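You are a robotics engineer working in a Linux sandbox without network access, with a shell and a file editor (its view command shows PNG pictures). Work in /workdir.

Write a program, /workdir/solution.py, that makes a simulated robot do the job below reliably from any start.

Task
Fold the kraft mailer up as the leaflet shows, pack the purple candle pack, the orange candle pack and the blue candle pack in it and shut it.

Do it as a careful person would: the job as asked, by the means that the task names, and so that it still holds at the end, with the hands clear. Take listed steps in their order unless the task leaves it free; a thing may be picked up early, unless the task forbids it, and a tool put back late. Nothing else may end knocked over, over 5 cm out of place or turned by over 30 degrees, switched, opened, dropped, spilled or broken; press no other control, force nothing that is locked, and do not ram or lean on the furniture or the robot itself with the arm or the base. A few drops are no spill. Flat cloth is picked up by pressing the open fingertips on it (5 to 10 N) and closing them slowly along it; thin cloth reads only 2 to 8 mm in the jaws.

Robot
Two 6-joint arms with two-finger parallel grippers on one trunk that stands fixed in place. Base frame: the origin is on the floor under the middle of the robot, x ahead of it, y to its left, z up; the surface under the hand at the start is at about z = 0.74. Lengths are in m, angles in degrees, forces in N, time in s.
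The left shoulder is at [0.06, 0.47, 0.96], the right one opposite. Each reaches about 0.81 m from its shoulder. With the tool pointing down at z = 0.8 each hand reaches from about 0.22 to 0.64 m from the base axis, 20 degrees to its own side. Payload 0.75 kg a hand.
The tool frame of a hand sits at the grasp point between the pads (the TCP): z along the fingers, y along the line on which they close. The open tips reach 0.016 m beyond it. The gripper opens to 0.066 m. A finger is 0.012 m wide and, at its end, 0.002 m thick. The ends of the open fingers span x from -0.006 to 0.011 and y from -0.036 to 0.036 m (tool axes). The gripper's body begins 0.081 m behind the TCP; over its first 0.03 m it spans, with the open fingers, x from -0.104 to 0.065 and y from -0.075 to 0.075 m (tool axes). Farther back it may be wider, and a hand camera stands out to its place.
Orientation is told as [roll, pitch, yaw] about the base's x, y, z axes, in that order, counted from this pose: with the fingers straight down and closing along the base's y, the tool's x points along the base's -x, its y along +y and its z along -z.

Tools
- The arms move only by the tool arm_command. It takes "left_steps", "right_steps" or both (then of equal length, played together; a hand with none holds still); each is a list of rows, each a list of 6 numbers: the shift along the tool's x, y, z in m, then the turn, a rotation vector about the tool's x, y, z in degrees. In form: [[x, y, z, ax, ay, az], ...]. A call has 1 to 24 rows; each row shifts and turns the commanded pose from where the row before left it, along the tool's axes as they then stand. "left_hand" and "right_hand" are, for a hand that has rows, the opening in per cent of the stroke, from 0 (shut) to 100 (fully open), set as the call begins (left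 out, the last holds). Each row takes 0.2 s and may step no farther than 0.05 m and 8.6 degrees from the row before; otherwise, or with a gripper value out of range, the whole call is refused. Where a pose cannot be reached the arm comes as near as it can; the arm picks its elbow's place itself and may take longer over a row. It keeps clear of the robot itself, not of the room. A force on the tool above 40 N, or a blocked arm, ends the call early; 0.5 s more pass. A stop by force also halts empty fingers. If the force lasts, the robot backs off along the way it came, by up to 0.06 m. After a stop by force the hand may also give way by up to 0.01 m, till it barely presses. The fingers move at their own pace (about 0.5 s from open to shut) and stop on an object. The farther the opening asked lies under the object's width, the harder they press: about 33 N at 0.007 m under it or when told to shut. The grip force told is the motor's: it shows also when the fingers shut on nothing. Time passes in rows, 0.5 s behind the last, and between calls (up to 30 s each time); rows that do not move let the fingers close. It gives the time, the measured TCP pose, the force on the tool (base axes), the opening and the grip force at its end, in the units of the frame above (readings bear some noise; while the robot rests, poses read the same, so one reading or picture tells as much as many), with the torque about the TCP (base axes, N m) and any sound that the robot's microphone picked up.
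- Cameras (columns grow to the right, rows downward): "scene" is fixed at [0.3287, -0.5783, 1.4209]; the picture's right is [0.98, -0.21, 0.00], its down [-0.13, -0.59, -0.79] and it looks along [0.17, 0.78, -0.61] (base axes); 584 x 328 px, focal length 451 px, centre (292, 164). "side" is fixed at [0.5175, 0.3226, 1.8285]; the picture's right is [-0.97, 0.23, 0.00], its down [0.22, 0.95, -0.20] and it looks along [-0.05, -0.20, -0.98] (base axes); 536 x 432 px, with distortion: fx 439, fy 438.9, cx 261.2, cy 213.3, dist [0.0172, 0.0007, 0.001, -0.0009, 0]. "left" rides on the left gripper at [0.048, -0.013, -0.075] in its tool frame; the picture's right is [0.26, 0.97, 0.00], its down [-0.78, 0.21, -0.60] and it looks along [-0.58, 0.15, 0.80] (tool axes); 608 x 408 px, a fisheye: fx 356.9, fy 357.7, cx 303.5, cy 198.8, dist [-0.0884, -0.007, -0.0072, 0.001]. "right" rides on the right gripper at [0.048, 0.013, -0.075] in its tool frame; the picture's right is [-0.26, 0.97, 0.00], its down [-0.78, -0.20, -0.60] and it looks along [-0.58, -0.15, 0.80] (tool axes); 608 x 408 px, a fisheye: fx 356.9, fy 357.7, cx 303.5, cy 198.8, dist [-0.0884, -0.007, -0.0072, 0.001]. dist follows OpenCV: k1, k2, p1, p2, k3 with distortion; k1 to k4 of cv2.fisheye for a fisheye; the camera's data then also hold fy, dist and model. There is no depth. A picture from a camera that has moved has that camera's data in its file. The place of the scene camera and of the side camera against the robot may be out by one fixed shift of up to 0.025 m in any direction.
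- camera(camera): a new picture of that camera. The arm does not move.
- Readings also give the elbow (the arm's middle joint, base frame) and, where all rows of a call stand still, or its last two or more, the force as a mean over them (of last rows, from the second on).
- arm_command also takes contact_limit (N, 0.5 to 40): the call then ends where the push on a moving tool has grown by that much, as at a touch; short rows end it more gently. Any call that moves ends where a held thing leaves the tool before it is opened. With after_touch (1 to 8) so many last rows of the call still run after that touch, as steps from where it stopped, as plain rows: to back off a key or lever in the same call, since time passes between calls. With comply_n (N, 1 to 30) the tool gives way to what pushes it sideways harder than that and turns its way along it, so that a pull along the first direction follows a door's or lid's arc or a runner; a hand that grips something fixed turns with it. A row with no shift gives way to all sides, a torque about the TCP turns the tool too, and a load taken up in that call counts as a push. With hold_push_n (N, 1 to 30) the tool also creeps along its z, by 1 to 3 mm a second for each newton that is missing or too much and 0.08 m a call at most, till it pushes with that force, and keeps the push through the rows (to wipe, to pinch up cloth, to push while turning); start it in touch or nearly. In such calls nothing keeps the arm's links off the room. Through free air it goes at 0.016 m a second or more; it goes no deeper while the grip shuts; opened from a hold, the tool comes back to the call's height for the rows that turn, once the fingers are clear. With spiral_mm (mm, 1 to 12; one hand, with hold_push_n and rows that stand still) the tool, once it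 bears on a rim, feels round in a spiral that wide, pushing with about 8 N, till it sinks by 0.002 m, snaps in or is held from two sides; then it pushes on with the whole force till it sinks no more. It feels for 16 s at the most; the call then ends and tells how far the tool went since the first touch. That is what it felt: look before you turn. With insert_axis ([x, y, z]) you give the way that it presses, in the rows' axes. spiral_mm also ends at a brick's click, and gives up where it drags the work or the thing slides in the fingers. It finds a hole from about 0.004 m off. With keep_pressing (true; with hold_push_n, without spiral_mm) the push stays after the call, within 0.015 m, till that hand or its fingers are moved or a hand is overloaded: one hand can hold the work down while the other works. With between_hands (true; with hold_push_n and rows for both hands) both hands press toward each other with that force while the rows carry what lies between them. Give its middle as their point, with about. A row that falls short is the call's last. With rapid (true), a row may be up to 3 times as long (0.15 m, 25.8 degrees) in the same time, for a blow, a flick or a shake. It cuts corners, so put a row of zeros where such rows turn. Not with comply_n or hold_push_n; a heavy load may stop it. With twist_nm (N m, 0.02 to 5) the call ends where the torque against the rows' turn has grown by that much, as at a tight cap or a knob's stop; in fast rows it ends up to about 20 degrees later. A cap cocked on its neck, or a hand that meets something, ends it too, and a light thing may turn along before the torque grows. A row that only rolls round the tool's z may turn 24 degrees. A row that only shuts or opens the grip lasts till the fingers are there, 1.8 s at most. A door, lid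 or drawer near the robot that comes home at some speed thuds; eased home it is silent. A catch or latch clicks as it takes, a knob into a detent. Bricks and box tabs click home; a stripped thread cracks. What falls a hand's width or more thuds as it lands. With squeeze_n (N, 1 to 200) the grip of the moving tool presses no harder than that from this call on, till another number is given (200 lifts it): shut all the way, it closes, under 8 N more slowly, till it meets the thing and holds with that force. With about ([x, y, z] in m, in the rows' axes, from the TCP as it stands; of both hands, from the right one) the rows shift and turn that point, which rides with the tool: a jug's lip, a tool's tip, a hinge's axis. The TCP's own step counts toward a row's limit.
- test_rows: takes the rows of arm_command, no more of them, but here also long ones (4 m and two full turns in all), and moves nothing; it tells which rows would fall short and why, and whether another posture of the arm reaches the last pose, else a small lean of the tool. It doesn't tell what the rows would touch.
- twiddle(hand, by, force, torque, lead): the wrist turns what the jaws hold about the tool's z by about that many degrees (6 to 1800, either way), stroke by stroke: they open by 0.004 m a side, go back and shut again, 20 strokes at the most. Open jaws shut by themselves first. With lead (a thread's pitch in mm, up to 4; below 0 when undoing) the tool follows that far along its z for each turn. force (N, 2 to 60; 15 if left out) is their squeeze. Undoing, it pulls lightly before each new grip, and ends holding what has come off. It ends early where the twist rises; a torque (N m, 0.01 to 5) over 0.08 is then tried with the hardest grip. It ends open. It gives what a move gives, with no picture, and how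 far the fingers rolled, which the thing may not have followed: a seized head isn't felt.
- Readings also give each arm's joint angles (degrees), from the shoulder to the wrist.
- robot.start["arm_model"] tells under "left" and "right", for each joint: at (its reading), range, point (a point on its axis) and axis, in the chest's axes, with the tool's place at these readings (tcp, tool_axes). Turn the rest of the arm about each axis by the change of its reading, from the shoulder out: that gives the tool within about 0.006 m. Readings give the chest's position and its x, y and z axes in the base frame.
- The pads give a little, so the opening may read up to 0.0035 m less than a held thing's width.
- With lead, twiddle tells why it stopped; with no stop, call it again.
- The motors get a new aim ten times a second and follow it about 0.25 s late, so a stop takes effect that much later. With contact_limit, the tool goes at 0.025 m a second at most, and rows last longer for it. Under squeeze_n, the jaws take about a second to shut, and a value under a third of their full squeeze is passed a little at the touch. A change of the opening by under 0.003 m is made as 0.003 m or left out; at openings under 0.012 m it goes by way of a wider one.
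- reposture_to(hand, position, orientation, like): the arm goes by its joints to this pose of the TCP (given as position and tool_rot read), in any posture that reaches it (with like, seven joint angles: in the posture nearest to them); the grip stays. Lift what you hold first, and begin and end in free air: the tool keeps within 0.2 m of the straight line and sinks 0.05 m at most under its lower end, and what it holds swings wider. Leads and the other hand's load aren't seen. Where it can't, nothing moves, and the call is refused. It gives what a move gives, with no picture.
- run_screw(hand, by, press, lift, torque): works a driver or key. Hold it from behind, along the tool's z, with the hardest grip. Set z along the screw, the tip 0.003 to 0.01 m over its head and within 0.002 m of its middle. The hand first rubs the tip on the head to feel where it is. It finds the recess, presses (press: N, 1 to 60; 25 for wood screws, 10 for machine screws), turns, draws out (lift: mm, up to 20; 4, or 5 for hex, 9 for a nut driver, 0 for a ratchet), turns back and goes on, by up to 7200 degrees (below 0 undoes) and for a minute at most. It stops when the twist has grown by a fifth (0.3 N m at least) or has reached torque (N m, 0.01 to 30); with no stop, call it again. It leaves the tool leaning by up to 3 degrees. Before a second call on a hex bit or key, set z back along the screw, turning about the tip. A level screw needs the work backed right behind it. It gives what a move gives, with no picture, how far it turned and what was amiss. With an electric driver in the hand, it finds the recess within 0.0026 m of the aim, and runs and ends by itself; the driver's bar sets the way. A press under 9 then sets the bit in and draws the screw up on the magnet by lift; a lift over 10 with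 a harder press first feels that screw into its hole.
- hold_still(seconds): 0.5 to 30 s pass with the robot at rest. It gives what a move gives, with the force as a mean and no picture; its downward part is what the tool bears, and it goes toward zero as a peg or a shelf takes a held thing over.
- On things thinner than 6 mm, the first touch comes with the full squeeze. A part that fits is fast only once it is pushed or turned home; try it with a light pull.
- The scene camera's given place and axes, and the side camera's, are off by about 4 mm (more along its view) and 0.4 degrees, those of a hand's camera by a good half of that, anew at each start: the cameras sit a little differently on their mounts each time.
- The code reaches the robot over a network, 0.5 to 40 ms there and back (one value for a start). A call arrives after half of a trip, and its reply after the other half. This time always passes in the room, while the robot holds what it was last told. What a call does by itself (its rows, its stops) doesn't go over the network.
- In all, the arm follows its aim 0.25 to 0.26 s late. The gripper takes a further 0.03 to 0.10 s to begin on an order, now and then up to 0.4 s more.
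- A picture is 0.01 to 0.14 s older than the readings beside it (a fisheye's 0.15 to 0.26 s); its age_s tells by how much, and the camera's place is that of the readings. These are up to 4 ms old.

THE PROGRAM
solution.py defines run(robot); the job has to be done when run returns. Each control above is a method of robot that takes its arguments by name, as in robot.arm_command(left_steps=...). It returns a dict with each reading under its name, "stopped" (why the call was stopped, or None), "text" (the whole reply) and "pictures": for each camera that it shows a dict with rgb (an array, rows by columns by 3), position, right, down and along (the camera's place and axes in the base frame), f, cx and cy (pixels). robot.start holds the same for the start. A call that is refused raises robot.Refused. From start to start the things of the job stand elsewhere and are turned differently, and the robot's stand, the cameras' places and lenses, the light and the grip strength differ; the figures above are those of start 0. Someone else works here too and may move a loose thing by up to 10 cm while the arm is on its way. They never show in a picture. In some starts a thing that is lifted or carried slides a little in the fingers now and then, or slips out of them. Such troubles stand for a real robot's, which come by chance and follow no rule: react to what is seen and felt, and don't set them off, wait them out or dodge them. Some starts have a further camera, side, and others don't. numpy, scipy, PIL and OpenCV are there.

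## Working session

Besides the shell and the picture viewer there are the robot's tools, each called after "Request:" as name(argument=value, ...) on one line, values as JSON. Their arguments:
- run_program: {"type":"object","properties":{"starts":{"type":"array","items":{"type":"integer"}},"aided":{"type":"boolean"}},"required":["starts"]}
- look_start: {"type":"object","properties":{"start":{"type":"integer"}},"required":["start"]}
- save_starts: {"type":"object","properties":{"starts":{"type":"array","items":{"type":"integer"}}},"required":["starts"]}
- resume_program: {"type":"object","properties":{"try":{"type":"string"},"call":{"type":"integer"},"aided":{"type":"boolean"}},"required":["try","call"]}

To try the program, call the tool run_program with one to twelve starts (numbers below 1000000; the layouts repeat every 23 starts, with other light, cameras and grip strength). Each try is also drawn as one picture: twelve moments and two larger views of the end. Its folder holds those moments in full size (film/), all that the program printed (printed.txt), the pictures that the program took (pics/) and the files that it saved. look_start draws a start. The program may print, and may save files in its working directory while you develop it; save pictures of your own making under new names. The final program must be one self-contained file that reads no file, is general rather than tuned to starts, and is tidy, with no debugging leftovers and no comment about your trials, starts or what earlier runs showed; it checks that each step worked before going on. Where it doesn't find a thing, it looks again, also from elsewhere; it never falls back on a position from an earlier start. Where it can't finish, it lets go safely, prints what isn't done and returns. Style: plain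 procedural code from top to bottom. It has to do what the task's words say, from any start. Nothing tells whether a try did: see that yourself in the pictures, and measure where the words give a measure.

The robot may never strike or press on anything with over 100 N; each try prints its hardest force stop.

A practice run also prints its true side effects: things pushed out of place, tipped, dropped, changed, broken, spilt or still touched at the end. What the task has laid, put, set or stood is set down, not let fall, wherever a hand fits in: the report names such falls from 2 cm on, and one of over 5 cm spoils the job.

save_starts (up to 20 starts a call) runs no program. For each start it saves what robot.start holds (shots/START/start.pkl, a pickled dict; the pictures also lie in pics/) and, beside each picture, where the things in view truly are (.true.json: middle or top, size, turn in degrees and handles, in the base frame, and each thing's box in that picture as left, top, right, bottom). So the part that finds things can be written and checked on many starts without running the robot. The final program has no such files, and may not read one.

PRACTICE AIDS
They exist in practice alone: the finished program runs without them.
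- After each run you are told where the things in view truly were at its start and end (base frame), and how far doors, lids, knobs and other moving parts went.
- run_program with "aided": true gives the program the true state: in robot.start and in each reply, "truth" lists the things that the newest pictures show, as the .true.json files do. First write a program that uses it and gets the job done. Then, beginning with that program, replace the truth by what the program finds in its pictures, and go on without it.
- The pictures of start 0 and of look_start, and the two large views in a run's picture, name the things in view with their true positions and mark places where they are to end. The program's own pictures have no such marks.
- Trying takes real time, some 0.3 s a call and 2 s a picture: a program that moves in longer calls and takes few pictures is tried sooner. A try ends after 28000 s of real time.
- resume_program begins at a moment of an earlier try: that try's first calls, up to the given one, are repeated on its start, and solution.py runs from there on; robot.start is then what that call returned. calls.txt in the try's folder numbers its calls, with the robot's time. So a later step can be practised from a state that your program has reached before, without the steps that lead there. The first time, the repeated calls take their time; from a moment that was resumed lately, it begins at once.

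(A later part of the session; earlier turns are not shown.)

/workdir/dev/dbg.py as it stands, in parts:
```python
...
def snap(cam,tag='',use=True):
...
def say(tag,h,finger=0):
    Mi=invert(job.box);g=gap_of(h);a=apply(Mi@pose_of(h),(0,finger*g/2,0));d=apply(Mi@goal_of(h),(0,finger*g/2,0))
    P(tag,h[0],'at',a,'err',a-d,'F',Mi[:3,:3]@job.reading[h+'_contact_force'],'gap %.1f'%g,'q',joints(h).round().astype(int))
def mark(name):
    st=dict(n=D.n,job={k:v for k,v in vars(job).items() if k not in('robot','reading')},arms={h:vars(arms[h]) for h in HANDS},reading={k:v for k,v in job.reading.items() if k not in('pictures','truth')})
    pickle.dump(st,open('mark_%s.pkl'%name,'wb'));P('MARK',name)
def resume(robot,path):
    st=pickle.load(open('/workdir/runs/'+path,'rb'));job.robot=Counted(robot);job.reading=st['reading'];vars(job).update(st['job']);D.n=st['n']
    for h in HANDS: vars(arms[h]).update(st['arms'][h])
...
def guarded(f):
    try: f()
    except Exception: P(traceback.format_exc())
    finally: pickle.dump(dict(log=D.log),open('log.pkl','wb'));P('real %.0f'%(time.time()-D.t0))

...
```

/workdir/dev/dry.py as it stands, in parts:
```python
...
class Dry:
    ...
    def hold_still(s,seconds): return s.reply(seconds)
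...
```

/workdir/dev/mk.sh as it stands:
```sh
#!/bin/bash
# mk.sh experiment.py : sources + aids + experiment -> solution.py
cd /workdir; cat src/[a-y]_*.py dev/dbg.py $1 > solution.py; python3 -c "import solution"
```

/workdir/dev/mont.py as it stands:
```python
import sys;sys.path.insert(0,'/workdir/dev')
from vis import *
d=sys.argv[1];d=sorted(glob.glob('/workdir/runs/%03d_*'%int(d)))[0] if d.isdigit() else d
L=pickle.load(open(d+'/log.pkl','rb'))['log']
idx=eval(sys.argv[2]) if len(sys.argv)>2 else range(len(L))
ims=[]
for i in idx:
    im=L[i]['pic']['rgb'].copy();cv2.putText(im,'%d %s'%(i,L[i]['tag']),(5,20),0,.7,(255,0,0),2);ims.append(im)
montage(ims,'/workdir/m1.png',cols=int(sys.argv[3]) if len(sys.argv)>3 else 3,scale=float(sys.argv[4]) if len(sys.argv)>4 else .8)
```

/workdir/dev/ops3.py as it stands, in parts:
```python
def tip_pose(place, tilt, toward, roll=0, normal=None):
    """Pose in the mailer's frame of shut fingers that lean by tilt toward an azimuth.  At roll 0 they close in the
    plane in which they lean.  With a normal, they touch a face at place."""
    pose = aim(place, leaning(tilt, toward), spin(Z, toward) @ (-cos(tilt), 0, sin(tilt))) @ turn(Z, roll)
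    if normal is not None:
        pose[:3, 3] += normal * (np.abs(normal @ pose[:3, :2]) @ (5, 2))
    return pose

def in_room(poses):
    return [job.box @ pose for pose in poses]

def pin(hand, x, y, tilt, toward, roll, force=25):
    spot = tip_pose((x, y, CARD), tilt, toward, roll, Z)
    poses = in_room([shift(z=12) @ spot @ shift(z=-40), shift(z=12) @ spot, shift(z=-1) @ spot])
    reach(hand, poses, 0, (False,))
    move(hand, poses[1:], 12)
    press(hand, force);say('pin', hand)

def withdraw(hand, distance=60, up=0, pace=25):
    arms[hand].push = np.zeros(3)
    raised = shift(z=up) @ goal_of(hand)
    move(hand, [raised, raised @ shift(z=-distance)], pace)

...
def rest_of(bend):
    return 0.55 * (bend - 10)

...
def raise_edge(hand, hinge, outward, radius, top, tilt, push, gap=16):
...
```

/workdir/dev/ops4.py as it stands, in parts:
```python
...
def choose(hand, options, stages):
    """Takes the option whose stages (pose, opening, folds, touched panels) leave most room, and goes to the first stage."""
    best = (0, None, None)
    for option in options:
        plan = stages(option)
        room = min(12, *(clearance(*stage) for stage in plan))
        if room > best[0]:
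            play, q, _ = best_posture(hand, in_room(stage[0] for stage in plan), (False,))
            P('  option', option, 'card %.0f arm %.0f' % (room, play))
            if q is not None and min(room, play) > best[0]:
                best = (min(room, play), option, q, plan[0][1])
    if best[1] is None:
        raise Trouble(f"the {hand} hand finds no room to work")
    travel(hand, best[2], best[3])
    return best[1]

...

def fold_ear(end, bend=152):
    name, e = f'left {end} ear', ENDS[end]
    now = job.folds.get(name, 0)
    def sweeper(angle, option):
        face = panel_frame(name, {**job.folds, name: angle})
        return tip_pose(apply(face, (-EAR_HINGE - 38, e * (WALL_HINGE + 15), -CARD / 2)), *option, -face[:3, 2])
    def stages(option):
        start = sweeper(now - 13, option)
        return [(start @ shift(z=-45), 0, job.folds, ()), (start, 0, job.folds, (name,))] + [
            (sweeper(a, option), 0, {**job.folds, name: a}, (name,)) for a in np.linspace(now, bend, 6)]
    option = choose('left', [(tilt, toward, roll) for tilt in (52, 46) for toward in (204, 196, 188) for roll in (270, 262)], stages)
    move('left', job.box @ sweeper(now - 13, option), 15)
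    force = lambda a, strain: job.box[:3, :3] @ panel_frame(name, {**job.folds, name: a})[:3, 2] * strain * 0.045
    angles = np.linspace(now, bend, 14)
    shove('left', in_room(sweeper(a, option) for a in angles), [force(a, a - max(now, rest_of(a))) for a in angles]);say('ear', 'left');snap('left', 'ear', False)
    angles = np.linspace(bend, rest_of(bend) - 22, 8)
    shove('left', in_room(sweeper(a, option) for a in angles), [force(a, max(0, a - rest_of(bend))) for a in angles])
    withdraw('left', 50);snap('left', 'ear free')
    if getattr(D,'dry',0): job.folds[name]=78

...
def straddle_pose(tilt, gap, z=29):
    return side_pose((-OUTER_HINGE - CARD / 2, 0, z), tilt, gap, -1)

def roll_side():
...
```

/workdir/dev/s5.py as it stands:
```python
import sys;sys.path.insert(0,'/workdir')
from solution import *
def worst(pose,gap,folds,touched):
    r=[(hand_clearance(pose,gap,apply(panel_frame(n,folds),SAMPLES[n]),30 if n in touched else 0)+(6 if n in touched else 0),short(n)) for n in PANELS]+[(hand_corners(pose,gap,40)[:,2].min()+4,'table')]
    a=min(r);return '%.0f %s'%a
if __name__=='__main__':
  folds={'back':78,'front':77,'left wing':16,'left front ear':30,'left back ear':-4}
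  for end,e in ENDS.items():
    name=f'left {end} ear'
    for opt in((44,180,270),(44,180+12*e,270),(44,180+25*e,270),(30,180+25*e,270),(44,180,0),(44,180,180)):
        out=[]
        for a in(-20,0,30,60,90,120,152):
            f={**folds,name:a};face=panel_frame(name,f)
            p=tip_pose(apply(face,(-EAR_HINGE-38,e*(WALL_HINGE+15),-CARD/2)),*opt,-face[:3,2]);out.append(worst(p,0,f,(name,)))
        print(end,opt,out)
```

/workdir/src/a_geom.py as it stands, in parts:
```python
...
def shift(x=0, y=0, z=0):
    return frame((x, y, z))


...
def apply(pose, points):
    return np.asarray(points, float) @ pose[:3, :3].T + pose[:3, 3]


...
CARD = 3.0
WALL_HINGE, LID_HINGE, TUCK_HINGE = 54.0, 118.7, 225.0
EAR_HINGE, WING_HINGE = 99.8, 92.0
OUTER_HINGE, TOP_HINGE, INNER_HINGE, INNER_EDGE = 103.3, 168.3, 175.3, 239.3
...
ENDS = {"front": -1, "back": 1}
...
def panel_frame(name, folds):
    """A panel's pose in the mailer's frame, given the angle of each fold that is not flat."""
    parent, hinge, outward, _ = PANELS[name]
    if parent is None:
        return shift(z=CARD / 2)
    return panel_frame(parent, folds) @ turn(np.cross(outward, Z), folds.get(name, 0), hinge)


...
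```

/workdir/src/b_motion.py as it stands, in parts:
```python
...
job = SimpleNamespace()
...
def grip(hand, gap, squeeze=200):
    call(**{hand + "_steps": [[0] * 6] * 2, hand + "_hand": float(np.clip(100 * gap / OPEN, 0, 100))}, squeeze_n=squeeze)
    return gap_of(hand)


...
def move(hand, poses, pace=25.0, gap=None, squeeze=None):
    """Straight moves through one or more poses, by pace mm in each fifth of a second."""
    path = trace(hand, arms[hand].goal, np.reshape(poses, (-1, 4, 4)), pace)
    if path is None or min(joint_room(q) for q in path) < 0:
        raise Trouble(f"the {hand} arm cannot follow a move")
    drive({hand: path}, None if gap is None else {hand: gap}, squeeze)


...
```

Request:
resume_program(try="036_start3", call=110, aided=true)

```text
start 3: the program ran to its end; ended at 233 s after 32 calls; force stops 0; side effects: mailer is still touched; picture: runs/037_start3/film.png
truly, at the start (base frame, m): kraft mailer middle [0.362, 0.038, 0.741], turned -51.0 degrees; candle pack middle [0.321, -0.263, 0.787], turned -179.0 degrees; kraft mailer inside top [0.365, 0.041, 0.743], turned -51.0 degrees; candle pack middle [0.322, -0.327, 0.787], turned -179.0 degrees; candle pack middle [0.324, -0.391, 0.787], turned -179.0 degrees; kraft mailer front wall middle [0.295, -0.016, 0.741], turned to 0.0 degrees (shut 90.0, open 0.0); order rack middle [0.322, -0.327, 0.756], turned -179.0 degrees; kraft mailer left front ear middle [0.218, 0.08, 0.741], turned to -0.0 degrees (shut 90.0, open 0.0); kraft mailer right front ear middle [0.374, -0.112, 0.741], turned to -0.0 degrees (shut 90.0, open 0.0); kraft mailer left outer wall middle [0.277, 0.144, 0.741], turned to -0.0 degrees (shut 90.0, open 0.0); red t-shirt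 middle [0.67, -0.457, 0.767], its own corners (two of the hem, then the upper outer ends) [[0.644, -0.534, 0.745], [0.567, -0.38, 0.745], [0.695, -0.393, 0.745], [0.683, -0.478, 0.745]], the middle of its top edge [0.697, -0.39, 0.746], 19% lying open; kraft mailer right outer wall middle [0.448, -0.067, 0.741], turned to -0.0 degrees (shut 90.0, open 0.0); kraft mailer back wall middle [0.43, 0.093, 0.741], turned to -0.0 degrees (shut 90.0, open 0.0); kraft mailer left wall top middle [0.254, 0.171, 0.741], turned to -0.0 degrees (shut 90.0, open 0.0); plastic tray middle [0.65, -0.47, 0.758], turned -90.0 degrees; kraft mailer left back ear middle [0.35, 0.188, 0.741], turned to 0.0 degrees (shut 90.0, open 0.0)
truly, at the end (base frame, m): kraft mailer middle [0.404, 0.24, 0.741], turned -101.0 degrees; candle pack middle [0.321, -0.263, 0.787], turned -179.0 degrees; kraft mailer inside top [0.408, 0.24, 0.743], turned -101.0 degrees; candle pack middle [0.322, -0.327, 0.787], turned -179.0 degrees; candle pack middle [0.324, -0.391, 0.787], turned -179.0 degrees; kraft mailer right outer wall middle [0.378, 0.107, 0.742], turned to 0.0 degrees (shut 90.0, open 0.0); kraft mailer left wall top middle [0.438, 0.409, 0.742], turned to 1.1 degrees (shut 90.0, open 0.0); kraft mailer right front ear middle [0.323, 0.13, 0.772], turned to -1.0 degrees (shut 90.0, open 0.0); kraft mailer left inner wall middle [0.445, 0.443, 0.743], turned to 1.2 degrees (shut 90.0, open 0.0); kraft mailer right back ear middle [0.445, 0.106, 0.77], turned to -4.3 degrees (shut 90.0, open 0.0); kraft mailer left outer wall middle [0.431, 0.374, 0.741], turned to -0.0 degrees (shut 90.0, open 0.0); kraft mailer right wall top middle [0.371, 0.072, 0.742], turned to 1.2 degrees (shut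 90.0, open 0.0); kraft mailer left back ear middle [0.468, 0.338, 0.778], turned to 70.2 degrees (shut 90.0, open 0.0); kraft mailer left front ear middle [0.373, 0.373, 0.773], turned to 3.6 degrees (shut 90.0, open 0.0); kraft mailer front wall middle [0.347, 0.252, 0.774], turned to 82.9 degrees (shut 90.0, open 0.0); kraft mailer back wall middle [0.468, 0.228, 0.772], turned to 70.5 degrees (shut 90.0, open 0.0)
truly, parts that move: kraft mailer front wall turns from 90 (shut) to 0 (open) degrees: 0 at the start, 0 to 139.3 on the way, 82.9 at the end; kraft mailer left front ear turns from 90 (shut) to 0 (open) degrees: -0 at the start, -6.9 to 63.4 on the way, 3.6 at the end; kraft mailer right front ear turns from 90 (shut) to 0 (open) degrees: -0 at the start, -6.6 to 1 on the way, -1 at the end; kraft mailer left outer wall turns from 90 (shut) to 0 (open) degrees: -0 at the start, -0.1 to 0.5 on the way, -0 at the end; kraft mailer right outer wall turns from 90 (shut) to 0 (open) degrees: -0 at the start, -0 to 1.1 on the way, 0 at the end; kraft mailer back wall turns from 90 (shut) to 0 (open) degrees: -0 at the start, -0 to 80.4 on the way, 70.5 at the end; kraft mailer left wall top turns from 90 (shut) to 0 (open) degrees: -0 at the start, -0 to 1.1 on the way, 1.1 at the end; kraft mailer left back ear turns from 90 (shut) to 0 (open) degrees: 0 at the start, -5.8 to 138.4 on the way, 70.2 at the end
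```

```bash
cd /workdir && grep -v option runs/037_start3/out.txt | sed "s/'R[a-z]*': -\?[0-4],\? \?//g; s/'//g" | cut -c1-170
```

```text
#113 t157 pin r at [109.9  30.1   6.4] err [-0.1  0.1  0.9] F [ 6.3 -2.7 25.5] gap 0.0 q [ 57  60  62  24  16 -31]
#115 t165 at l at [  21.3 -118.5   15.9] err [-0.7 -3.4  1.3] F [-2.7 -5.5  1.7] gap 0.0 q [-51  17 132  13  26 -54]
#116 t165 [0] at side ([0.398, 0.242, 0.742], -98.0, 0) {fr: 21, ba: 78, Lfrea: 30, li: 1}
#117 t168 mid l at [ 21.1 -71.4  58.1] err [-0.9 -1.2  2.6] F [-4.5 -9.3  2.2] gap 0.0 q [-46  13 125  12  33 -48]
#118 t168 [1] mid side ([0.399, 0.242, 0.744], -98.0, 1) {fr: 76, ba: 78, Lfrea: 30, li: 1}
#119 t170 down l at [ 21.3 -10.4  37.4] err [-0.7 -1.   1.9] F [-3.  -8.4  8.4] gap 0.0 q [-41  22 117  15  30 -46]
#120 t170 [2] down side ([0.406, 0.242, 0.741], -101.0, 0) {fr: 137, ba: 77, li: 1, Lfrea: -1}
#122 t173 [3] up side ([0.406, 0.242, 0.742], -101.0, 0) {fr: 70, ba: 77, Lfrea: 11, li: 1}
#123 t175 down l at [27.1 -2.3 44. ] err [5.1 7.  8.5] F [ 0.  -3.1 10.3] gap 0.0 q [-41  22 116  15  30 -45]
#124 t175 [4] down side ([0.406, 0.242, 0.741], -101.0, 0) {fr: 137, ba: 77, li: 1, Lfrea: -1, Lbaea: -4}
#127 t208 [5] up side ([0.406, 0.243, 0.742], -101.0, 0) {fr: 83, ba: 77, Lfrea: 4, li: 1}
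#129 t210 [6] released side ([0.406, 0.243, 0.742], -101.0, 0) {ba: 77, fr: 83, li: 1, Lfrea: 4}
#130 t211 MARK walls
#133 t216 pin r at [83.9 -1.   6.8] err [-1.1 -1.   1.3] F [ 5.9 -1.2 24.1] gap 0.0 q [62 63 54  5 19 -6]
#138 t229 ear l at [-68.4  37.4  23.9] err [0.  1.4 2.8] F [-0.8 -7.6  3.7] gap 0.0 q [  0  36 118  98 -51 -41]
#139 t229 [7] ear left ([0.404, 0.24, 0.741], -101.0, 0) {Lbaea: 138, ba: 71, Lfrea: 4, Lto: 1, Lwi: 16, fr: 83, li: 1}
#142 t232 [8] ear free left ([0.404, 0.24, 0.741], -101.0, 0) {Lto: 1, Lin: 1, Lbaea: 70, Lfrea: 4, fr: 83, ba: 70}
#142 t232 Traceback (most recent call last):
  File "solution.py", line 638, in guarded
    try: f()
         ~^^
  File "solution.py", line 922, in go
    fold_ear(back);fold_ear(front);snap(side);mark(ears)
                     ~~~~~~~~^^^^^^^^^
  File "solution.py", line 865, in fold_ear
  File "solution.py", line 824, in choose
    raise Trouble(f"the {hand} hand finds no room to work")
<run_path>.Trouble: the left hand finds no room to work

#142 t232 real 188
```

```bash
cd /workdir && cat > dev/s6.py <<'E'
from s5 import *
for end,folds in (('front',{'back':70,'front':83,'left wing':16,'left front ear':4,'left back ear':70,'lid':1}),('front',{'back':88,'front':88,'left wing':16,'left front ear':4,'left back ear':80,'lid':1}),('back',{'back':88,'front':88,'left wing':16,'left front ear':4,'left back ear':-4,'lid':1}),('front',{'back':88,'front':88,'left wing':16,'left front ear':4,'left back ear':-4,'lid':1}),('back',{'back':88,'front':88,'left wing':16,'left front ear':80,'left back ear':-4,'lid':1})):
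  name=f'left {end} ear';e=ENDS[end];print(end,folds)
  for opt in((46,188,270),(40,182,270),(44,172,270),(52,196,262),(52,200,270),(54,190,255)):
    out=[];now=folds[name]
    for a in(-99,now-13,now,30,60,90,120,152):
        f={**folds,name:max(a,now)};face=panel_frame(name,{**folds,name:max(a,now-13)})
        p=tip_pose(apply(face,(-EAR_HINGE-38,e*(WALL_HINGE+15),-CARD/2)),*opt,-face[:3,2])
        if a==-99:p=p@shift(z=-45)
        out.append(worst(p,0,f,(name,) if a>-99 else ()))
    print(' ',opt,*out,sep=' | ')
E
cd dev; python3 s6.py
```

```text
front {'back': 70, 'front': 83, 'left wing': 16, 'left front ear': 4, 'left back ear': 70, 'lid': 1}
  | (46, 188, 270) | 18 Lfrea | 5 Lfrea | 6 Lfrea | 8 Lfrea | 14 Lou | 15 Lou | 11 Lfrea | -1 fr
  | (40, 182, 270) | 13 Lfrea | 3 Lfrea | 7 Lfrea | 6 Lfrea | 10 Lfrea | 15 Lfrea | 10 Lfrea | 3 fr
  | (44, 172, 270) | 13 Lfrea | 2 Lfrea | 8 Lfrea | 6 Lfrea | 11 Lfrea | 12 Lwi | 12 Lwi | 7 Lfrea
  | (52, 196, 262) | 23 Lfrea | 9 Lfrea | 8 Lfrea | 11 Lou | 13 Lou | 14 Lou | 11 Lfrea | -5 fr
  | (52, 200, 270) | 24 Lfrea | 9 Lfrea | 8 Lfrea | 11 Lou | 13 Lou | 14 Lou | 9 Lfrea | -5 fr
  | (54, 190, 255) | 23 Lfrea | 10 Lfrea | 8 Lou | 10 Lou | 12 Lou | 13 Lou | 13 ba | -2 fr
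front {'back': 88, 'front': 88, 'left wing': 16, 'left front ear': 4, 'left back ear': 80, 'lid': 1}
  | (46, 188, 270) | 19 Lfrea | 6 Lfrea | 6 Lfrea | 9 Lfrea | 11 Lou | 11 Lbaea | 7 Lwi | -4 fr
  | (40, 182, 270) | 15 Lfrea | 3 Lfrea | 5 Lfrea | 7 Lfrea | 11 Lfrea | 8 Lwi | -7 Lwi | -0 fr
  | (44, 172, 270) | 14 Lfrea | 3 Lfrea | 7 Lfrea | 7 Lfrea | 11 Lfrea | 6 Lwi | -9 Lwi | -8 Lwi
  | (52, 196, 262) | 25 Lfrea | 10 Lfrea | 9 Lfrea | 10 Lou | 10 Lou | 11 Lou | 9 Lfrea | -5 fr
  | (52, 200, 270) | 26 Lfrea | 10 Lfrea | 9 Lfrea | 10 Lou | 11 Lou | 11 Lou | 7 fr | -5 fr
  | (54, 190, 255) | 24 Lfrea | 10 Lfrea | 9 Lou | 10 Lou | 10 Lou | 11 Lou | 8 Lbaea | -3 fr
back {'back': 88, 'front': 88, 'left wing': 16, 'left front ear': 4, 'left back ear': -4, 'lid': 1}
  | (46, 188, 270) | 13 Lbaea | 2 Lbaea | 6 Lwi | 7 Lbaea | 1 Lwi | 8 Lwi | 2 Lwi | -11 Lwi
  | (40, 182, 270) | 12 Lbaea | 2 Lbaea | -1 Lwi | -1 Lwi | -5 Lwi | 1 Lwi | -8 Lwi | -17 Lwi
  | (44, 172, 270) | 16 Lbaea | 4 Lbaea | 5 Lbaea | 4 Lwi | -5 Lwi | -2 Lwi | -11 Lwi | -18 Lwi
  | (52, 196, 262) | 14 Lbaea | 2 Lbaea | 7 Lbaea | 8 Lbaea | 10 Lou | 1 Lwi | 3 Lwi | -5 Lwi
  | (52, 200, 270) | 14 Lbaea | 3 Lbaea | 7 Lbaea | 8 Lbaea | 11 Lou | 11 Lou | 7 Lfrea | -2 Lfrea
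  | (54, 190, 255) | 16 Lbaea | 4 Lbaea | 7 Lbaea | 9 Lbaea | 10 Lou | -0 Lwi | -10 Lwi | -19 Lwi
front {'back': 88, 'front': 88, 'left wing': 16, 'left front ear': 4, 'left back ear': -4, 'lid': 1}
  | (46, 188, 270) | 19 Lfrea | 6 Lfrea | 6 Lfrea | 9 Lfrea | 11 Lou | 12 Lou | 7 Lwi | -4 fr
  | (40, 182, 270) | 15 Lfrea | 3 Lfrea | 5 Lfrea | 7 Lfrea | 11 Lfrea | 8 Lwi | -7 Lwi | -0 fr
  | (44, 172, 270) | 14 Lfrea | 3 Lfrea | 7 Lfrea | 7 Lfrea | 11 Lfrea | 6 Lwi | -9 Lwi | -8 Lwi
  | (52, 196, 262) | 25 Lfrea | 10 Lfrea | 9 Lfrea | 10 Lou | 10 Lou | 11 Lou | 9 Lfrea | -5 fr
  | (52, 200, 270) | 26 Lfrea | 10 Lfrea | 9 Lfrea | 10 Lou | 11 Lou | 11 Lou | 7 fr | -5 fr
  | (54, 190, 255) | 24 Lfrea | 10 Lfrea | 9 Lou | 10 Lou | 10 Lou | 11 Lou | 10 ba | -3 fr
back {'back': 88, 'front': 88, 'left wing': 16, 'left front ear': 80, 'left back ear': -4, 'lid': 1}
  | (46, 188, 270) | 13 Lbaea | 2 Lbaea | 6 Lwi | 7 Lbaea | 1 Lwi | 8 Lfrea | 2 Lwi | -11 Lwi
  | (40, 182, 270) | 12 Lbaea | 2 Lbaea | -1 Lwi | -1 Lwi | -5 Lwi | 1 Lwi | -8 Lwi | -17 Lwi
  | (44, 172, 270) | 16 Lbaea | 4 Lbaea | 5 Lbaea | 4 Lwi | -5 Lwi | -2 Lwi | -11 Lwi | -18 Lwi
  | (52, 196, 262) | 14 Lbaea | 2 Lbaea | 7 Lbaea | 8 Lbaea | 10 Lou | 1 Lwi | -0 Lfrea | -5 Lwi
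  | (52, 200, 270) | 14 Lbaea | 3 Lbaea | 7 Lbaea | 8 Lbaea | 11 Lou | 6 Lfrea | -3 Lfrea | -1 Lfrea
  | (54, 190, 255) | 16 Lbaea | 4 Lbaea | 7 Lbaea | 9 Lbaea | 10 Lou | -0 Lwi | -10 Lwi | -19 Lwi
```

```bash
cd /workdir && python3 - <<'E'
s=open('dev/ops4.py').read()
s=s.replace("best = (0, None, None)","best = (-5, None, None)").replace("def fold_ear(end, bend=152):","def fold_ear(end, bend=136, hold=20):")
s=s.replace("for tilt in (52, 46) for toward in (204, 196, 188) for roll in (270, 262)]","for tilt in (52, 46) for toward in (200, 194, 186) for roll in (270, 262)]")
s=s.replace("""    angles = np.linspace(bend, rest_of(bend) - 22, 8)""","""    job.reading = job.robot.hold_still(seconds=hold);snap('left', 'held', False)
    angles = np.linspace(bend, rest_of(bend) - 12, 8)""")
open('dev/ops4.py','w').write(s)
E
cat > dev/e9.py <<'E'

def run(robot):
    resume(robot,'037_start3/mark_walls.pkl');guarded(go)
def go():
    pin('right',85,0,44,-15,270)
    fold_ear('back');fold_ear('front',hold=8);snap('side');mark('ears')
    raise_edge('left',(-172,0,0),-X,INNER_EDGE-172,52,48,11,0);snap('left','raised');mark('raised')
    roll_side()
E
dev/mk.sh "dev/ops3.py dev/ops4.py dev/e9.py" && python3 dev/dry.py | cut -c1-150 | grep -v '\[\] {}' | tail -n 3
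cat > dev/o.sh <<'E'
#!/bin/bash
grep -v option /workdir/runs/$(printf %03d $((10#$1)))_*/out.txt | sed -E "s/'//g; s/\b[LR]?[a-z]+: -?[0-1](, |\})//g; s/ +/ /g" | cut -c1-${2:-170}
E
chmod +x dev/o.sh
```

```text
#191 t303 shut l at [-100.3  -26.    25. ] err [ 0. -0. -0.] F [-0.7  0.3 -4.7] gap 0.0 q [-21  18 128   6  23 -15]
#196 t304 real 5
```

Request:
resume_program(try="037_start3", call=130, aided=true)

```text
start 3: the program ran to its end; ended at 312 s after 58 calls; force stops 0; side effects: mailer left side is still touched; mailer left inner is still touched; picture: runs/038_start3/film.png
truly, at the start (base frame, m): kraft mailer middle [0.362, 0.038, 0.741], turned -51.0 degrees; candle pack middle [0.321, -0.263, 0.787], turned -179.0 degrees; kraft mailer inside top [0.365, 0.041, 0.743], turned -51.0 degrees; candle pack middle [0.322, -0.327, 0.787], turned -179.0 degrees; candle pack middle [0.324, -0.391, 0.787], turned -179.0 degrees; kraft mailer front wall middle [0.295, -0.016, 0.741], turned to 0.0 degrees (shut 90.0, open 0.0); order rack middle [0.322, -0.327, 0.756], turned -179.0 degrees; kraft mailer left front ear middle [0.218, 0.08, 0.741], turned to -0.0 degrees (shut 90.0, open 0.0); kraft mailer right front ear middle [0.374, -0.112, 0.741], turned to -0.0 degrees (shut 90.0, open 0.0); kraft mailer left outer wall middle [0.277, 0.144, 0.741], turned to -0.0 degrees (shut 90.0, open 0.0); red t-shirt middle [0.67, -0.457, 0.767], its own corners (two of the hem, then the upper outer ends) [[0.644, -0.534, 0.745], [0.567, -0.38, 0.745], [0.695, -0.393, 0.745], [0.683, -0.478, 0.745]], the middle of its top edge [0.697, -0.39, 0.746], 19% lying open; kraft mailer right outer wall middle [0.448, -0.067, 0.741],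 turned to -0.0 degrees (shut 90.0, open 0.0); kraft mailer back wall middle [0.43, 0.093, 0.741], turned to -0.0 degrees (shut 90.0, open 0.0); kraft mailer left wall top middle [0.254, 0.171, 0.741], turned to -0.0 degrees (shut 90.0, open 0.0); plastic tray middle [0.65, -0.47, 0.758], turned -90.0 degrees; kraft mailer left back ear middle [0.35, 0.188, 0.741], turned to 0.0 degrees (shut 90.0, open 0.0)
truly, at the end (base frame, m): kraft mailer middle [0.404, 0.24, 0.741], turned -101.0 degrees; candle pack middle [0.321, -0.263, 0.787], turned -179.0 degrees; kraft mailer inside top [0.408, 0.239, 0.743], turned -101.0 degrees; candle pack middle [0.322, -0.327, 0.787], turned -179.0 degrees; candle pack middle [0.324, -0.391, 0.787], turned -179.0 degrees; kraft mailer left front ear middle [0.387, 0.346, 0.777], turned to 89.2 degrees (shut 90.0, open 0.0); kraft mailer left inner wall middle [0.421, 0.322, 0.783], turned to 105.2 degrees (shut 90.0, open 0.0); kraft mailer left outer wall middle [0.424, 0.342, 0.774], turned to 89.1 degrees (shut 90.0, open 0.0); kraft mailer left wall top middle [0.424, 0.34, 0.809], turned to 46.7 degrees (shut 90.0, open 0.0); kraft mailer right outer wall middle [0.378, 0.107, 0.742], turned to 0.0 degrees (shut 90.0, open 0.0); kraft mailer right back ear middle [0.444, 0.106, 0.771], turned to -4.3 degrees (shut 90.0, open 0.0); kraft mailer right front ear middle [0.32, 0.131, 0.772], turned to -0.9 degrees (shut 90.0, open 0.0); kraft mailer left back ear middle [0.463, 0.331, 0.778], turned to 89.2 degrees (shut 90.0, open 0.0); kraft mailer right wall top middle [0.371, 0.072, 0.742], turned to 1.1 degrees (shut 90.0, open 0.0); kraft mailer front wall middle [0.344, 0.252, 0.773], turned to 76.6 degrees (shut 90.0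, open 0.0); kraft mailer back wall middle [0.467, 0.228, 0.773], turned to 73.0 degrees (shut 90.0, open 0.0)
truly, parts that move: kraft mailer front wall turns from 90 (shut) to 0 (open) degrees: 0 at the start, 0 to 139.3 on the way, 76.6 at the end; kraft mailer left front ear turns from 90 (shut) to 0 (open) degrees: -0 at the start, -6.9 to 139.4 on the way, 89.2 at the end; kraft mailer right front ear turns from 90 (shut) to 0 (open) degrees: -0 at the start, -6.6 to 1 on the way, -0.9 at the end; kraft mailer left outer wall turns from 90 (shut) to 0 (open) degrees: -0 at the start, -0.1 to 91.8 on the way, 89.1 at the end; kraft mailer right outer wall turns from 90 (shut) to 0 (open) degrees: -0 at the start, -0 to 1.1 on the way, 0 at the end; kraft mailer back wall turns from 90 (shut) to 0 (open) degrees: -0 at the start, -0 to 77.5 on the way, 73 at the end; kraft mailer left wall top turns from 90 (shut) to 0 (open) degrees: -0 at the start, -0 to 56 on the way, 46.7 at the end; kraft mailer left back ear turns from 90 (shut) to 0 (open) degrees: 0 at the start, -5.3 to 125.9 on the way, 89.2 at the end
```

```bash
cd /workdir && dev/o.sh 38
```

```text
#134 t217 pin r at [83.1 -0.9 6.8] err [-1.9 -0.9 1.3] F [-5.7 2.6 26. ] gap 0.0 q [62 63 54 5 18 -7]
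#139 t230 ear l at [-75. 28.8 26.5] err [0.6 0.3 3.7] F [ 0.1 -7.4 4. ] gap 0.0 q [ 2 37 113 110 -57 -36]
#140 t230 [0] ear left ([0.404, 0.24, 0.741], -101.0, 0) {Lbaea: 123, Rbaea: -4, Lfrea: 4, Lwi: 16, ba: 73, fr: 83, 
#142 t251 [1] held left ([0.404, 0.24, 0.741], -101.0, 0) {Lbaea: 126, Rbaea: -4, Lfrea: 4, Lwi: 16, ba: 73, fr: 83, 
#145 t254 [2] ear free left ([0.404, 0.24, 0.741], -101.0, 0) {Rbaea: -4, Lbaea: 75, Lfrea: 4, Lwi: 16, fr: 83, ba: 73, 
#148 t261 ear l at [-74.1 -29.8 19.5] err [ 1.2 -3.1 -0.5] F [-3.2 6.8 -5.8] gap 0.0 q [ 3 36 120 115 -59 -36]
#149 t261 [3] ear left ([0.404, 0.24, 0.741], -101.0, 0) {Lfrea: 138, Rbaea: -4, Lbaea: 75, fr: 78, ba: 73}
#151 t270 [4] held left ([0.404, 0.24, 0.741], -101.0, 0) {Lfrea: 139, Rbaea: -4, Lbaea: 75, fr: 77, ba: 73}
#154 t273 [5] ear free left ([0.404, 0.24, 0.741], -101.0, 0) {Rbaea: -4, Lfrea: 82, Lbaea: 75, ba: 73, fr: 76}
#155 t273 [6] side ([0.404, 0.24, 0.741], -101.0, 0) {Rbaea: -4, Lfrea: 82, Lbaea: 75, ba: 73, fr: 76}
#155 t273 MARK ears
#161 t281 down l at [-245.4 -1.3 -1.2] err [ 0.9 -1.3 -0.2] F [ 2.3 -2.1 7.3] gap 0.0 q [ 22 48 92 140 -75 -124]
#162 t282 in l at [-235. -2.2 -1.2] err [-0.7 -2.2 -0.2] F [-15.7 4. -0.6] gap 0.0 q [ 21 47 94 139 -74 -124]
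#163 t286 arc l at [-206.1 -4.2 44. ] err [ 4.7 -4.2 -5.6] F [-8.2 7.1 -4.2] gap 0.0 q [ 18 39 99 138 -75 -128]
#164 t286 [7] arc left ([0.404, 0.24, 0.741], -101.0, 0) {Lin: 28, Lto: 21, Rbaea: -4, Lou: 4, ba: 73, fr: 76, Lfrea: 82}
#167 t288 [8] raised left ([0.404, 0.24, 0.741], -101.0, 0) {Rbaea: -4, Lin: 10, ba: 73, fr: 76, Lto: 6, 
#167 t288 MARK raised
#170 t295 camera toward [-0. -1. -0.3]
#173 t298 low l at [-251.7 -26.1 4.1] err [ 0.3 -0.1 0.1] F [-3.7 6. -6.5] gap 0.0 q [ 28 43 105 -49 68 80]
#174 t299 under l at [-232. -26.4 6.3] err [-4. -0.4 2.3] F [-8.4 4.4 -5. ] gap 0.0 q [ 25 41 109 -51 65 81]
#175 t299 [9] under left ([0.404, 0.24, 0.741], -101.0, 0) {Lin: 10, Rbaea: -4, Lto: 6, ba: 73, fr: 76, 
#176 t302 carry (35, 13, 14) l at [-189. -26.5 88.1] err [-1.6 -0.5 1.4] F [-5.3 6.4 -5.5] gap 0.0 q [ 20 26 116 -52 68 72]
#177 t302 [10] carry left ([0.404, 0.24, 0.741], -101.0, 0) {Lin: 19, Rbaea: -4, Lto: 14, ba: 73, fr: 76, Lou: 31, Lfrea: 82}
#178 t303 carry (47, 18, 18) l at [-162.1 -27.7 103.3] err [-2.6 0.5 1. ] F [-5.7 6.1 -4.8] gap 21.8 q [ 17 23 118 -54 67 71]
#179 t303 [11] carry left ([0.404, 0.24, 0.741], -101.0, 0) {Lin: 22, Rbaea: -4, Lto: 17, Lou: 43, Lfrea: 82, ba: 73, fr: 76}
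#180 t304 carry (60, 24, 22) l at [-129.4 -30.2 109. ] err [-2.4 0.3 0.9] F [-4.9 4.9 -4.3] gap 43.9 q [ 14 22 121 -57 64 71]
#181 t304 [12] carry left ([0.404, 0.24, 0.741], -101.0, 0) {Lin: 20, Lto: 15, Rbaea: -4, Lfrea: 82, Lou: 62, ba: 73, fr: 76, Lbaea: 79}
#182 t306 carry (86, 43, 41) l at [-68.5 -30.8 84.4] err [-2. 1.4 4. ] F [-2.4 1.2 5.9] gap 62.0 q [ 4 24 126 -66 55 75]
#183 t306 [13] carry left ([0.404, 0.24, 0.741], -101.0, 0) {Lto: 38, Lfrea: 95, Lin: 27, Lou: 91, Rbaea: -4, Lbaea: 96, ba: 73, fr: 76}
#183 t306 MARK carried
#184 t307 straddle (45, 27) l at [-105.8 -19. 31.2] err [-1.2 1.2 3.2] F [-2.9 0.4 6.3] gap 59.4 q [ 3 26 127 -68 52 77]
#185 t307 [14] straddle side ([0.404, 0.24, 0.741], -101.0, 0) {Lfrea: 98, Lto: 56, Lou: 92, Lin: 32, Rbaea: -4, Lbaea: 100, fr: 77, ba: 73}
#186 t310 straddle (0, 30) l at [-103.5 -25.8 32. ] err [0.6 0.2 2. ] F [-2.8 -5.3 3.5] gap 43.6 q [-25 17 127 6 24 -20]
#187 t310 [15] straddle side ([0.404, 0.24, 0.741], -101.0, 0) {Lfrea: 89, Lin: 83, Lto: 55, Lou: 89, Rbaea: -4, Lbaea: 90, fr: 77, ba: 73}
#188 t310 !! arm_command stopped in row 1 (left hand): the held thing left the tool; the commanded pose is now the measured one [stopped in row 1 (left hand): the held th
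#188 t312 Traceback (most recent call last):
 File "solution.py", line 638, in guarded
 try: f()
 ~^^
 File "solution.py", line 917, in go
 roll_side()
 ~~~~~~~~~^^
 File "solution.py", line 906, in roll_side
 move(left, in_room(straddle_pose(t, g, z) for t, z in ks), 12, g);say(straddle %s % (ks[-1],), left, 1);snap(side, straddle, False)
 ~~~~^^^^^^^^^^^^^^^^^^^^^^^^^^^^^^^^^^^^^^^^^^^^^^^^^^^^^^^^^^^^^^^
 File "solution.py", line 413, in move
 drive({hand: path}, None if gap is None else {hand: gap}, squeeze)
 ~~~~~^^^^^^^^^^^^^^^^^^^^^^^^^^^^^^^^^^^^^^^^^^^^^^^^^^^^^^^^^^^^^
 File "solution.py", line 381, in drive
 ~~~~^^^^^^^^^^^^^^^^^^^^^^^^^^^^^^^^^^^^^^^^^^^^^^^^^^^^^^^^^^^^^^^^^^^^^^^^^^^^^^^
 File "solution.py", line 362, in call
 raise Trouble("the arm was stopped: " + job.reading["stopped"])
<run_path>.Trouble: the arm was stopped: stopped in row 1 (left hand): the held thing left the tool; the commanded pose is now the measured one

#188 t312 real 278
```

```bash
cd /workdir && python3 dev/mont.py 038 "[5,8,11,13,14,15]" 3 0.9; ls runs/038_start3/film
```

```text
00_152s.png
01_163s.png
02_173s.png
03_206s.png
04_217s.png
05_230s.png
06_230s.png
07_251s.png
08_270s.png
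09_286s.png
10_302s.png
11_312s.png
```

View /workdir/m1.png

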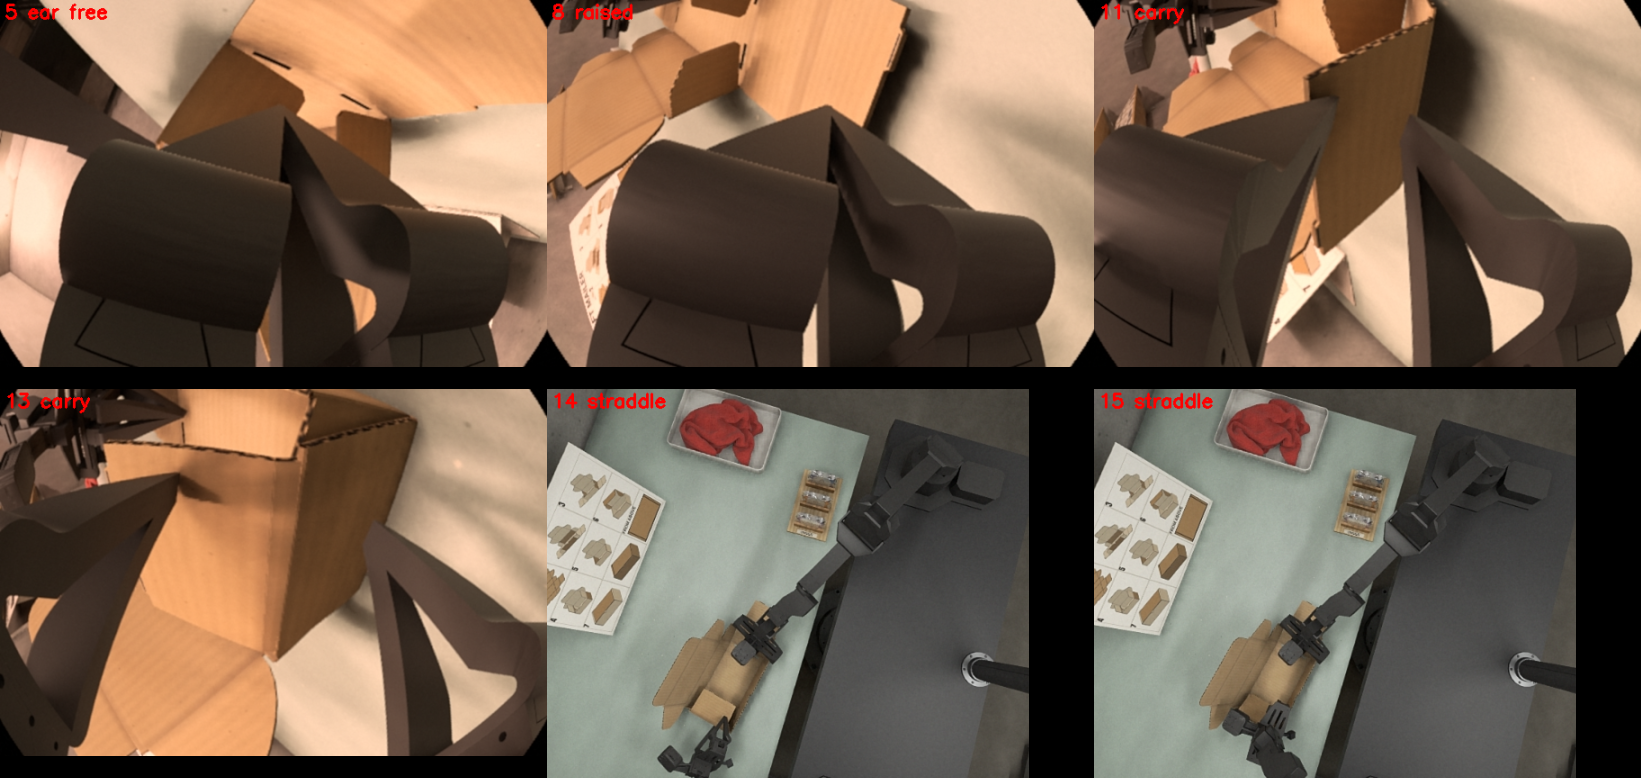

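```bash
cd /workdir && cat > dev/e10.py <<'E'

def firm(hand, poses, pace, gap=None):
    for _ in range(4):
        try:
            return move(hand, poses, pace, gap)
        except Trouble as t:
            if 'held thing' not in str(t): raise
            poses = np.reshape(poses, (-1, 4, 4))[-1]
def run(robot):
    resume(robot,'038_start3/mark_carried.pkl');guarded(go)
def go():
    later = [(60, [(45, 27)]), (45, [(32, 29), (16, 30), (0, 30)]), (32, [(0, 28)]), (20, [(0, 26)])]
    for g, ks in later:
        firm('left', in_room(straddle_pose(t, g, z) for t, z in ks), 12, g);say('straddle %s' % (ks[-1],), 'left', 1);snap('left', 'straddle', False)
    firm('left', job.box @ straddle_pose(0, 9, 25), 12, 0);say('shut', 'left', 1);snap('left', 'shut', False);mark('shut')
    firm('left', job.box @ straddle_pose(0, 9, 15), 5);say('down', 'left', 1);snap('left', 'down', False)
    grip('left', 24);snap('left', 'opened', False);snap('side', 'opened', False)
    withdraw('left',70);snap('left','away');snap('side','away');snap('scene','away');mark('away')
E
dev/mk.sh "dev/ops3.py dev/ops4.py dev/e10.py" && python3 dev/dry.py | cut -c1-150 | grep -v '\[\] {}' | tail -n 2
```

```text
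#202 t315 real 0
```

Request:
resume_program(try="038_start3", call=183, aided=true)

```text
start 3: the program ran to its end; ended at 320 s after 17 calls; force stops 0; side effects: mailer is still touched; mailer left side is still touched; mailer left inner is still touched; picture: runs/039_start3/film.png
truly, at the start (base frame, m): kraft mailer middle [0.362, 0.038, 0.741], turned -51.0 degrees; candle pack middle [0.321, -0.263, 0.787], turned -179.0 degrees; kraft mailer inside top [0.365, 0.041, 0.743], turned -51.0 degrees; candle pack middle [0.322, -0.327, 0.787], turned -179.0 degrees; candle pack middle [0.324, -0.391, 0.787], turned -179.0 degrees; kraft mailer front wall middle [0.295, -0.016, 0.741], turned to 0.0 degrees (shut 90.0, open 0.0); order rack middle [0.322, -0.327, 0.756], turned -179.0 degrees; kraft mailer left front ear middle [0.218, 0.08, 0.741], turned to -0.0 degrees (shut 90.0, open 0.0); kraft mailer right front ear middle [0.374, -0.112, 0.741], turned to -0.0 degrees (shut 90.0, open 0.0); kraft mailer left outer wall middle [0.277, 0.144, 0.741], turned to -0.0 degrees (shut 90.0, open 0.0); red t-shirt middle [0.67, -0.457, 0.767], its own corners (two of the hem, then the upper outer ends) [[0.644, -0.534, 0.745], [0.567, -0.38, 0.745], [0.695, -0.393, 0.745], [0.683, -0.478, 0.745]], the middle of its top edge [0.697, -0.39, 0.746], 19% lying open; kraft mailer right outer wall middle [0.448, -0.067, 0.741], turned to -0.0 degrees (shut 90.0, open 0.0); kraft mailer back wall middle [0.43, 0.093, 0.741], turned to -0.0 degrees (shut 90.0, open 0.0); kraft mailer left wall top middle [0.254, 0.171, 0.741], turned to -0.0 degrees (shut 90.0, open 0.0); plastic tray middle [0.65, -0.47, 0.758], turned -90.0 degrees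; kraft mailer left back ear middle [0.35, 0.188, 0.741], turned to 0.0 degrees (shut 90.0, open 0.0)
truly, at the end (base frame, m): kraft mailer middle [0.397, 0.259, 0.775], turned -99.0 degrees; candle pack middle [0.321, -0.263, 0.787], turned -179.0 degrees; kraft mailer inside top [0.401, 0.258, 0.777], turned -99.0 degrees; candle pack middle [0.322, -0.327, 0.787], turned -179.0 degrees; candle pack middle [0.324, -0.391, 0.787], turned -179.0 degrees; kraft mailer left front ear middle [0.374, 0.354, 0.832], turned to 89.3 degrees (shut 90.0, open 0.0); kraft mailer left inner wall middle [0.409, 0.331, 0.834], turned to 111.2 degrees (shut 90.0, open 0.0); kraft mailer left wall top middle [0.41, 0.343, 0.863], turned to 41.1 degrees (shut 90.0, open 0.0); kraft mailer left outer wall middle [0.412, 0.352, 0.829], turned to 89.4 degrees (shut 90.0, open 0.0); kraft mailer right outer wall middle [0.377, 0.127, 0.747], turned to 2.5 degrees (shut 90.0, open 0.0); kraft mailer right back ear middle [0.441, 0.123, 0.777], turned to -4.3 degrees (shut 90.0, open 0.0); kraft mailer right front ear middle [0.317, 0.142, 0.778], turned to -0.9 degrees (shut 90.0, open 0.0); kraft mailer left back ear middle [0.45, 0.342, 0.832], turned to 89.3 degrees (shut 90.0, open 0.0); kraft mailer right wall top middle [0.371, 0.092, 0.742], turned to 6.8 degrees (shut 90.0, open 0.0); kraft mailer front wall middle [0.336, 0.262, 0.806], turned to 77.1 degrees (shut 90.0, open 0.0); kraft mailer right inner wall middle [0.366, 0.058, 0.741], turned to 3.2 degrees (shut 90.0, open 0.0)
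truly, parts that move: kraft mailer front wall turns from 90 (shut) to 0 (open) degrees: 0 at the start, 0 to 82.9 on the way, 77.1 at the end; kraft mailer left front ear turns from 90 (shut) to 0 (open) degrees: -0 at the start, -0 to 139.4 on the way, 89.3 at the end; kraft mailer right front ear turns from 90 (shut) to 0 (open) degrees: -0 at the start, -1 to -0 on the way, -0.9 at the end; kraft mailer left outer wall turns from 90 (shut) to 0 (open) degrees: -0 at the start, -0 to 91.6 on the way, 89.4 at the end; kraft mailer right outer wall turns from 90 (shut) to 0 (open) degrees: -0 at the start, -0 to 2.5 on the way, 2.5 at the end; kraft mailer back wall turns from 90 (shut) to 0 (open) degrees: -0 at the start, -0 to 76.8 on the way, 73.3 at the end; kraft mailer left wall top turns from 90 (shut) to 0 (open) degrees: -0 at the start, -0 to 56.3 on the way, 41.1 at the end; kraft mailer left back ear turns from 90 (shut) to 0 (open) degrees: 0 at the start, -5.3 to 125.9 on the way, 89.3 at the end
```

```bash
cd /workdir && dev/o.sh 39 220; python3 dev/mont.py 039 "[4,5,6,8,9,10]" 3 0.9
```

```text
#184 t307 straddle (45, 27) l at [-106. -19.1 31.6] err [-1.5 1.1 3.5] F [-3.4 0.6 5.9] gap 59.1 q [ 3 26 127 -68 52 76]
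#185 t307 [0] straddle left ([0.404, 0.24, 0.741], -101.0, 0) {Lfrea: 97, Lto: 56, Lou: 92, Lin: 31, Rbaea: -4, Lbaea: 99, fr: 77, ba: 73}
#186 t310 straddle (0, 30) l at [-103.9 -25.7 32. ] err [0.2 0.3 2. ] F [-2.3 -4.8 4.3] gap 43.6 q [-25 17 127 7 24 -21]
#187 t310 [1] straddle left ([0.404, 0.24, 0.741], -101.0, 0) {Lfrea: 89, Lin: 83, Lou: 89, Lto: 55, Rbaea: -4, Lbaea: 90, fr: 77, ba: 73}
#188 t310 !! arm_command stopped in row 1 (left hand): the held thing left the tool; the commanded pose is now the measured one [stopped in row 1 (left hand): the held thing left the tool; the commanded pose is now the m
#189 t313 straddle (0, 28) l at [-103.1 -23.7 31.4] err [1.2 2.3 3.4] F [ 1.7 3.1 -1.4] gap 31.0 q [-24 17 127 6 23 -18]
#190 t313 [2] straddle left ([0.405, 0.24, 0.742], -101.0, 0) {Lfrea: 89, Lin: 103, Lou: 89, Lto: 47, Rbaea: -4, Lbaea: 89, fr: 77, ba: 73}
#191 t313 straddle (0, 26) l at [-104.8 -21.6 31.4] err [1.9 4.4 5.4] F [2.3 5. 0. ] gap 23.8 q [-23 17 127 6 23 -17]
#192 t313 [3] straddle left ([0.407, 0.242, 0.742], -102.0, 0) {Lfrea: 89, Lin: 112, Lou: 90, Lto: 45, Rbaea: -4, Lbaea: 89, fr: 77, ba: 73}
#193 t314 shut l at [-106.3 -21.7 31.4] err [4.2 4.3 6.4] F [3.9 4.1 4.3] gap 20.5 q [-22 17 128 5 22 -15]
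#194 t314 [4] shut left ([0.406, 0.243, 0.742], -102.0, 0) {Lfrea: 90, Lin: 115, Lou: 90, Lto: 45, Rbaea: -4, Lbaea: 89, fr: 77, ba: 73}
#194 t314 MARK shut
#195 t315 down l at [-106.4 -18.9 31.1] err [ 3.9 7.1 16.1] F [ 1.1 -6.2 26.1] gap 20.1 q [-22 17 128 6 21 -16]
#196 t315 [5] down left ([0.409, 0.243, 0.741], -102.0, 0) {Lfrea: 90, Lin: 116, Lou: 90, Lto: 46, Rbaea: -4, Lbaea: 89, fr: 77, ba: 73}
#198 t317 [6] opened left ([0.41, 0.246, 0.741], -102.0, 0) {Lfrea: 89, Lin: 113, Lou: 90, Lto: 42, Rbaea: -4, Lbaea: 89, fr: 77, ba: 73}
#199 t317 [7] opened side ([0.41, 0.246, 0.741], -102.0, 0) {Lfrea: 89, Lin: 113, Lou: 90, Lto: 42, Rbaea: -4, Lbaea: 89, fr: 77, ba: 73}
#200 t317 !! arm_command stopped in row 4 (left hand): the held thing left the tool; the commanded pose is now the measured one [stopped in row 4 (left hand): the held thing left the tool; the commanded pose is now the m
#200 t320 Traceback (most recent call last):
 File "solution.py", line 638, in guarded
 try: f()
 ~^^
 File "solution.py", line 927, in go
 withdraw(left,70);snap(left,away);snap(side,away);snap(scene,away);mark(away)
 ~~~~~~~~^^^^^^^^^^^
 File "solution.py", line 666, in withdraw
 move(hand, [raised, raised @ shift(z=-distance)], pace)
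 ~~~~^^^^^^^^^^^^^^^^^^^^^^^^^^^^^^^^^^^^^^^^^^^^^^^^^^^
 File "solution.py", line 413, in move
 drive({hand: path}, None if gap is None else {hand: gap}, squeeze)
 ~~~~~^^^^^^^^^^^^^^^^^^^^^^^^^^^^^^^^^^^^^^^^^^^^^^^^^^^^^^^^^^^^^
 File "solution.py", line 381, in drive
 ~~~~^^^^^^^^^^^^^^^^^^^^^^^^^^^^^^^^^^^^^^^^^^^^^^^^^^^^^^^^^^^^^^^^^^^^^^^^^^^^^^^
 File "solution.py", line 362, in call
 raise Trouble("the arm was stopped: " + job.reading["stopped"])
<run_path>.Trouble: the arm was stopped: stopped in row 4 (left hand): the held thing left the tool; the commanded pose is now the measured one

#200 t320 real 178Traceback (most recent call last):
  File "/workdir/dev/mont.py", line 8, in <module>
    im=L[i]['pic']['rgb'].copy();cv2.putText(im,'%d %s'%(i,L[i]['tag']),(5,20),0,.7,(255,0,0),2);ims.append(im)
       ~^^^
IndexError: list index out of range
```

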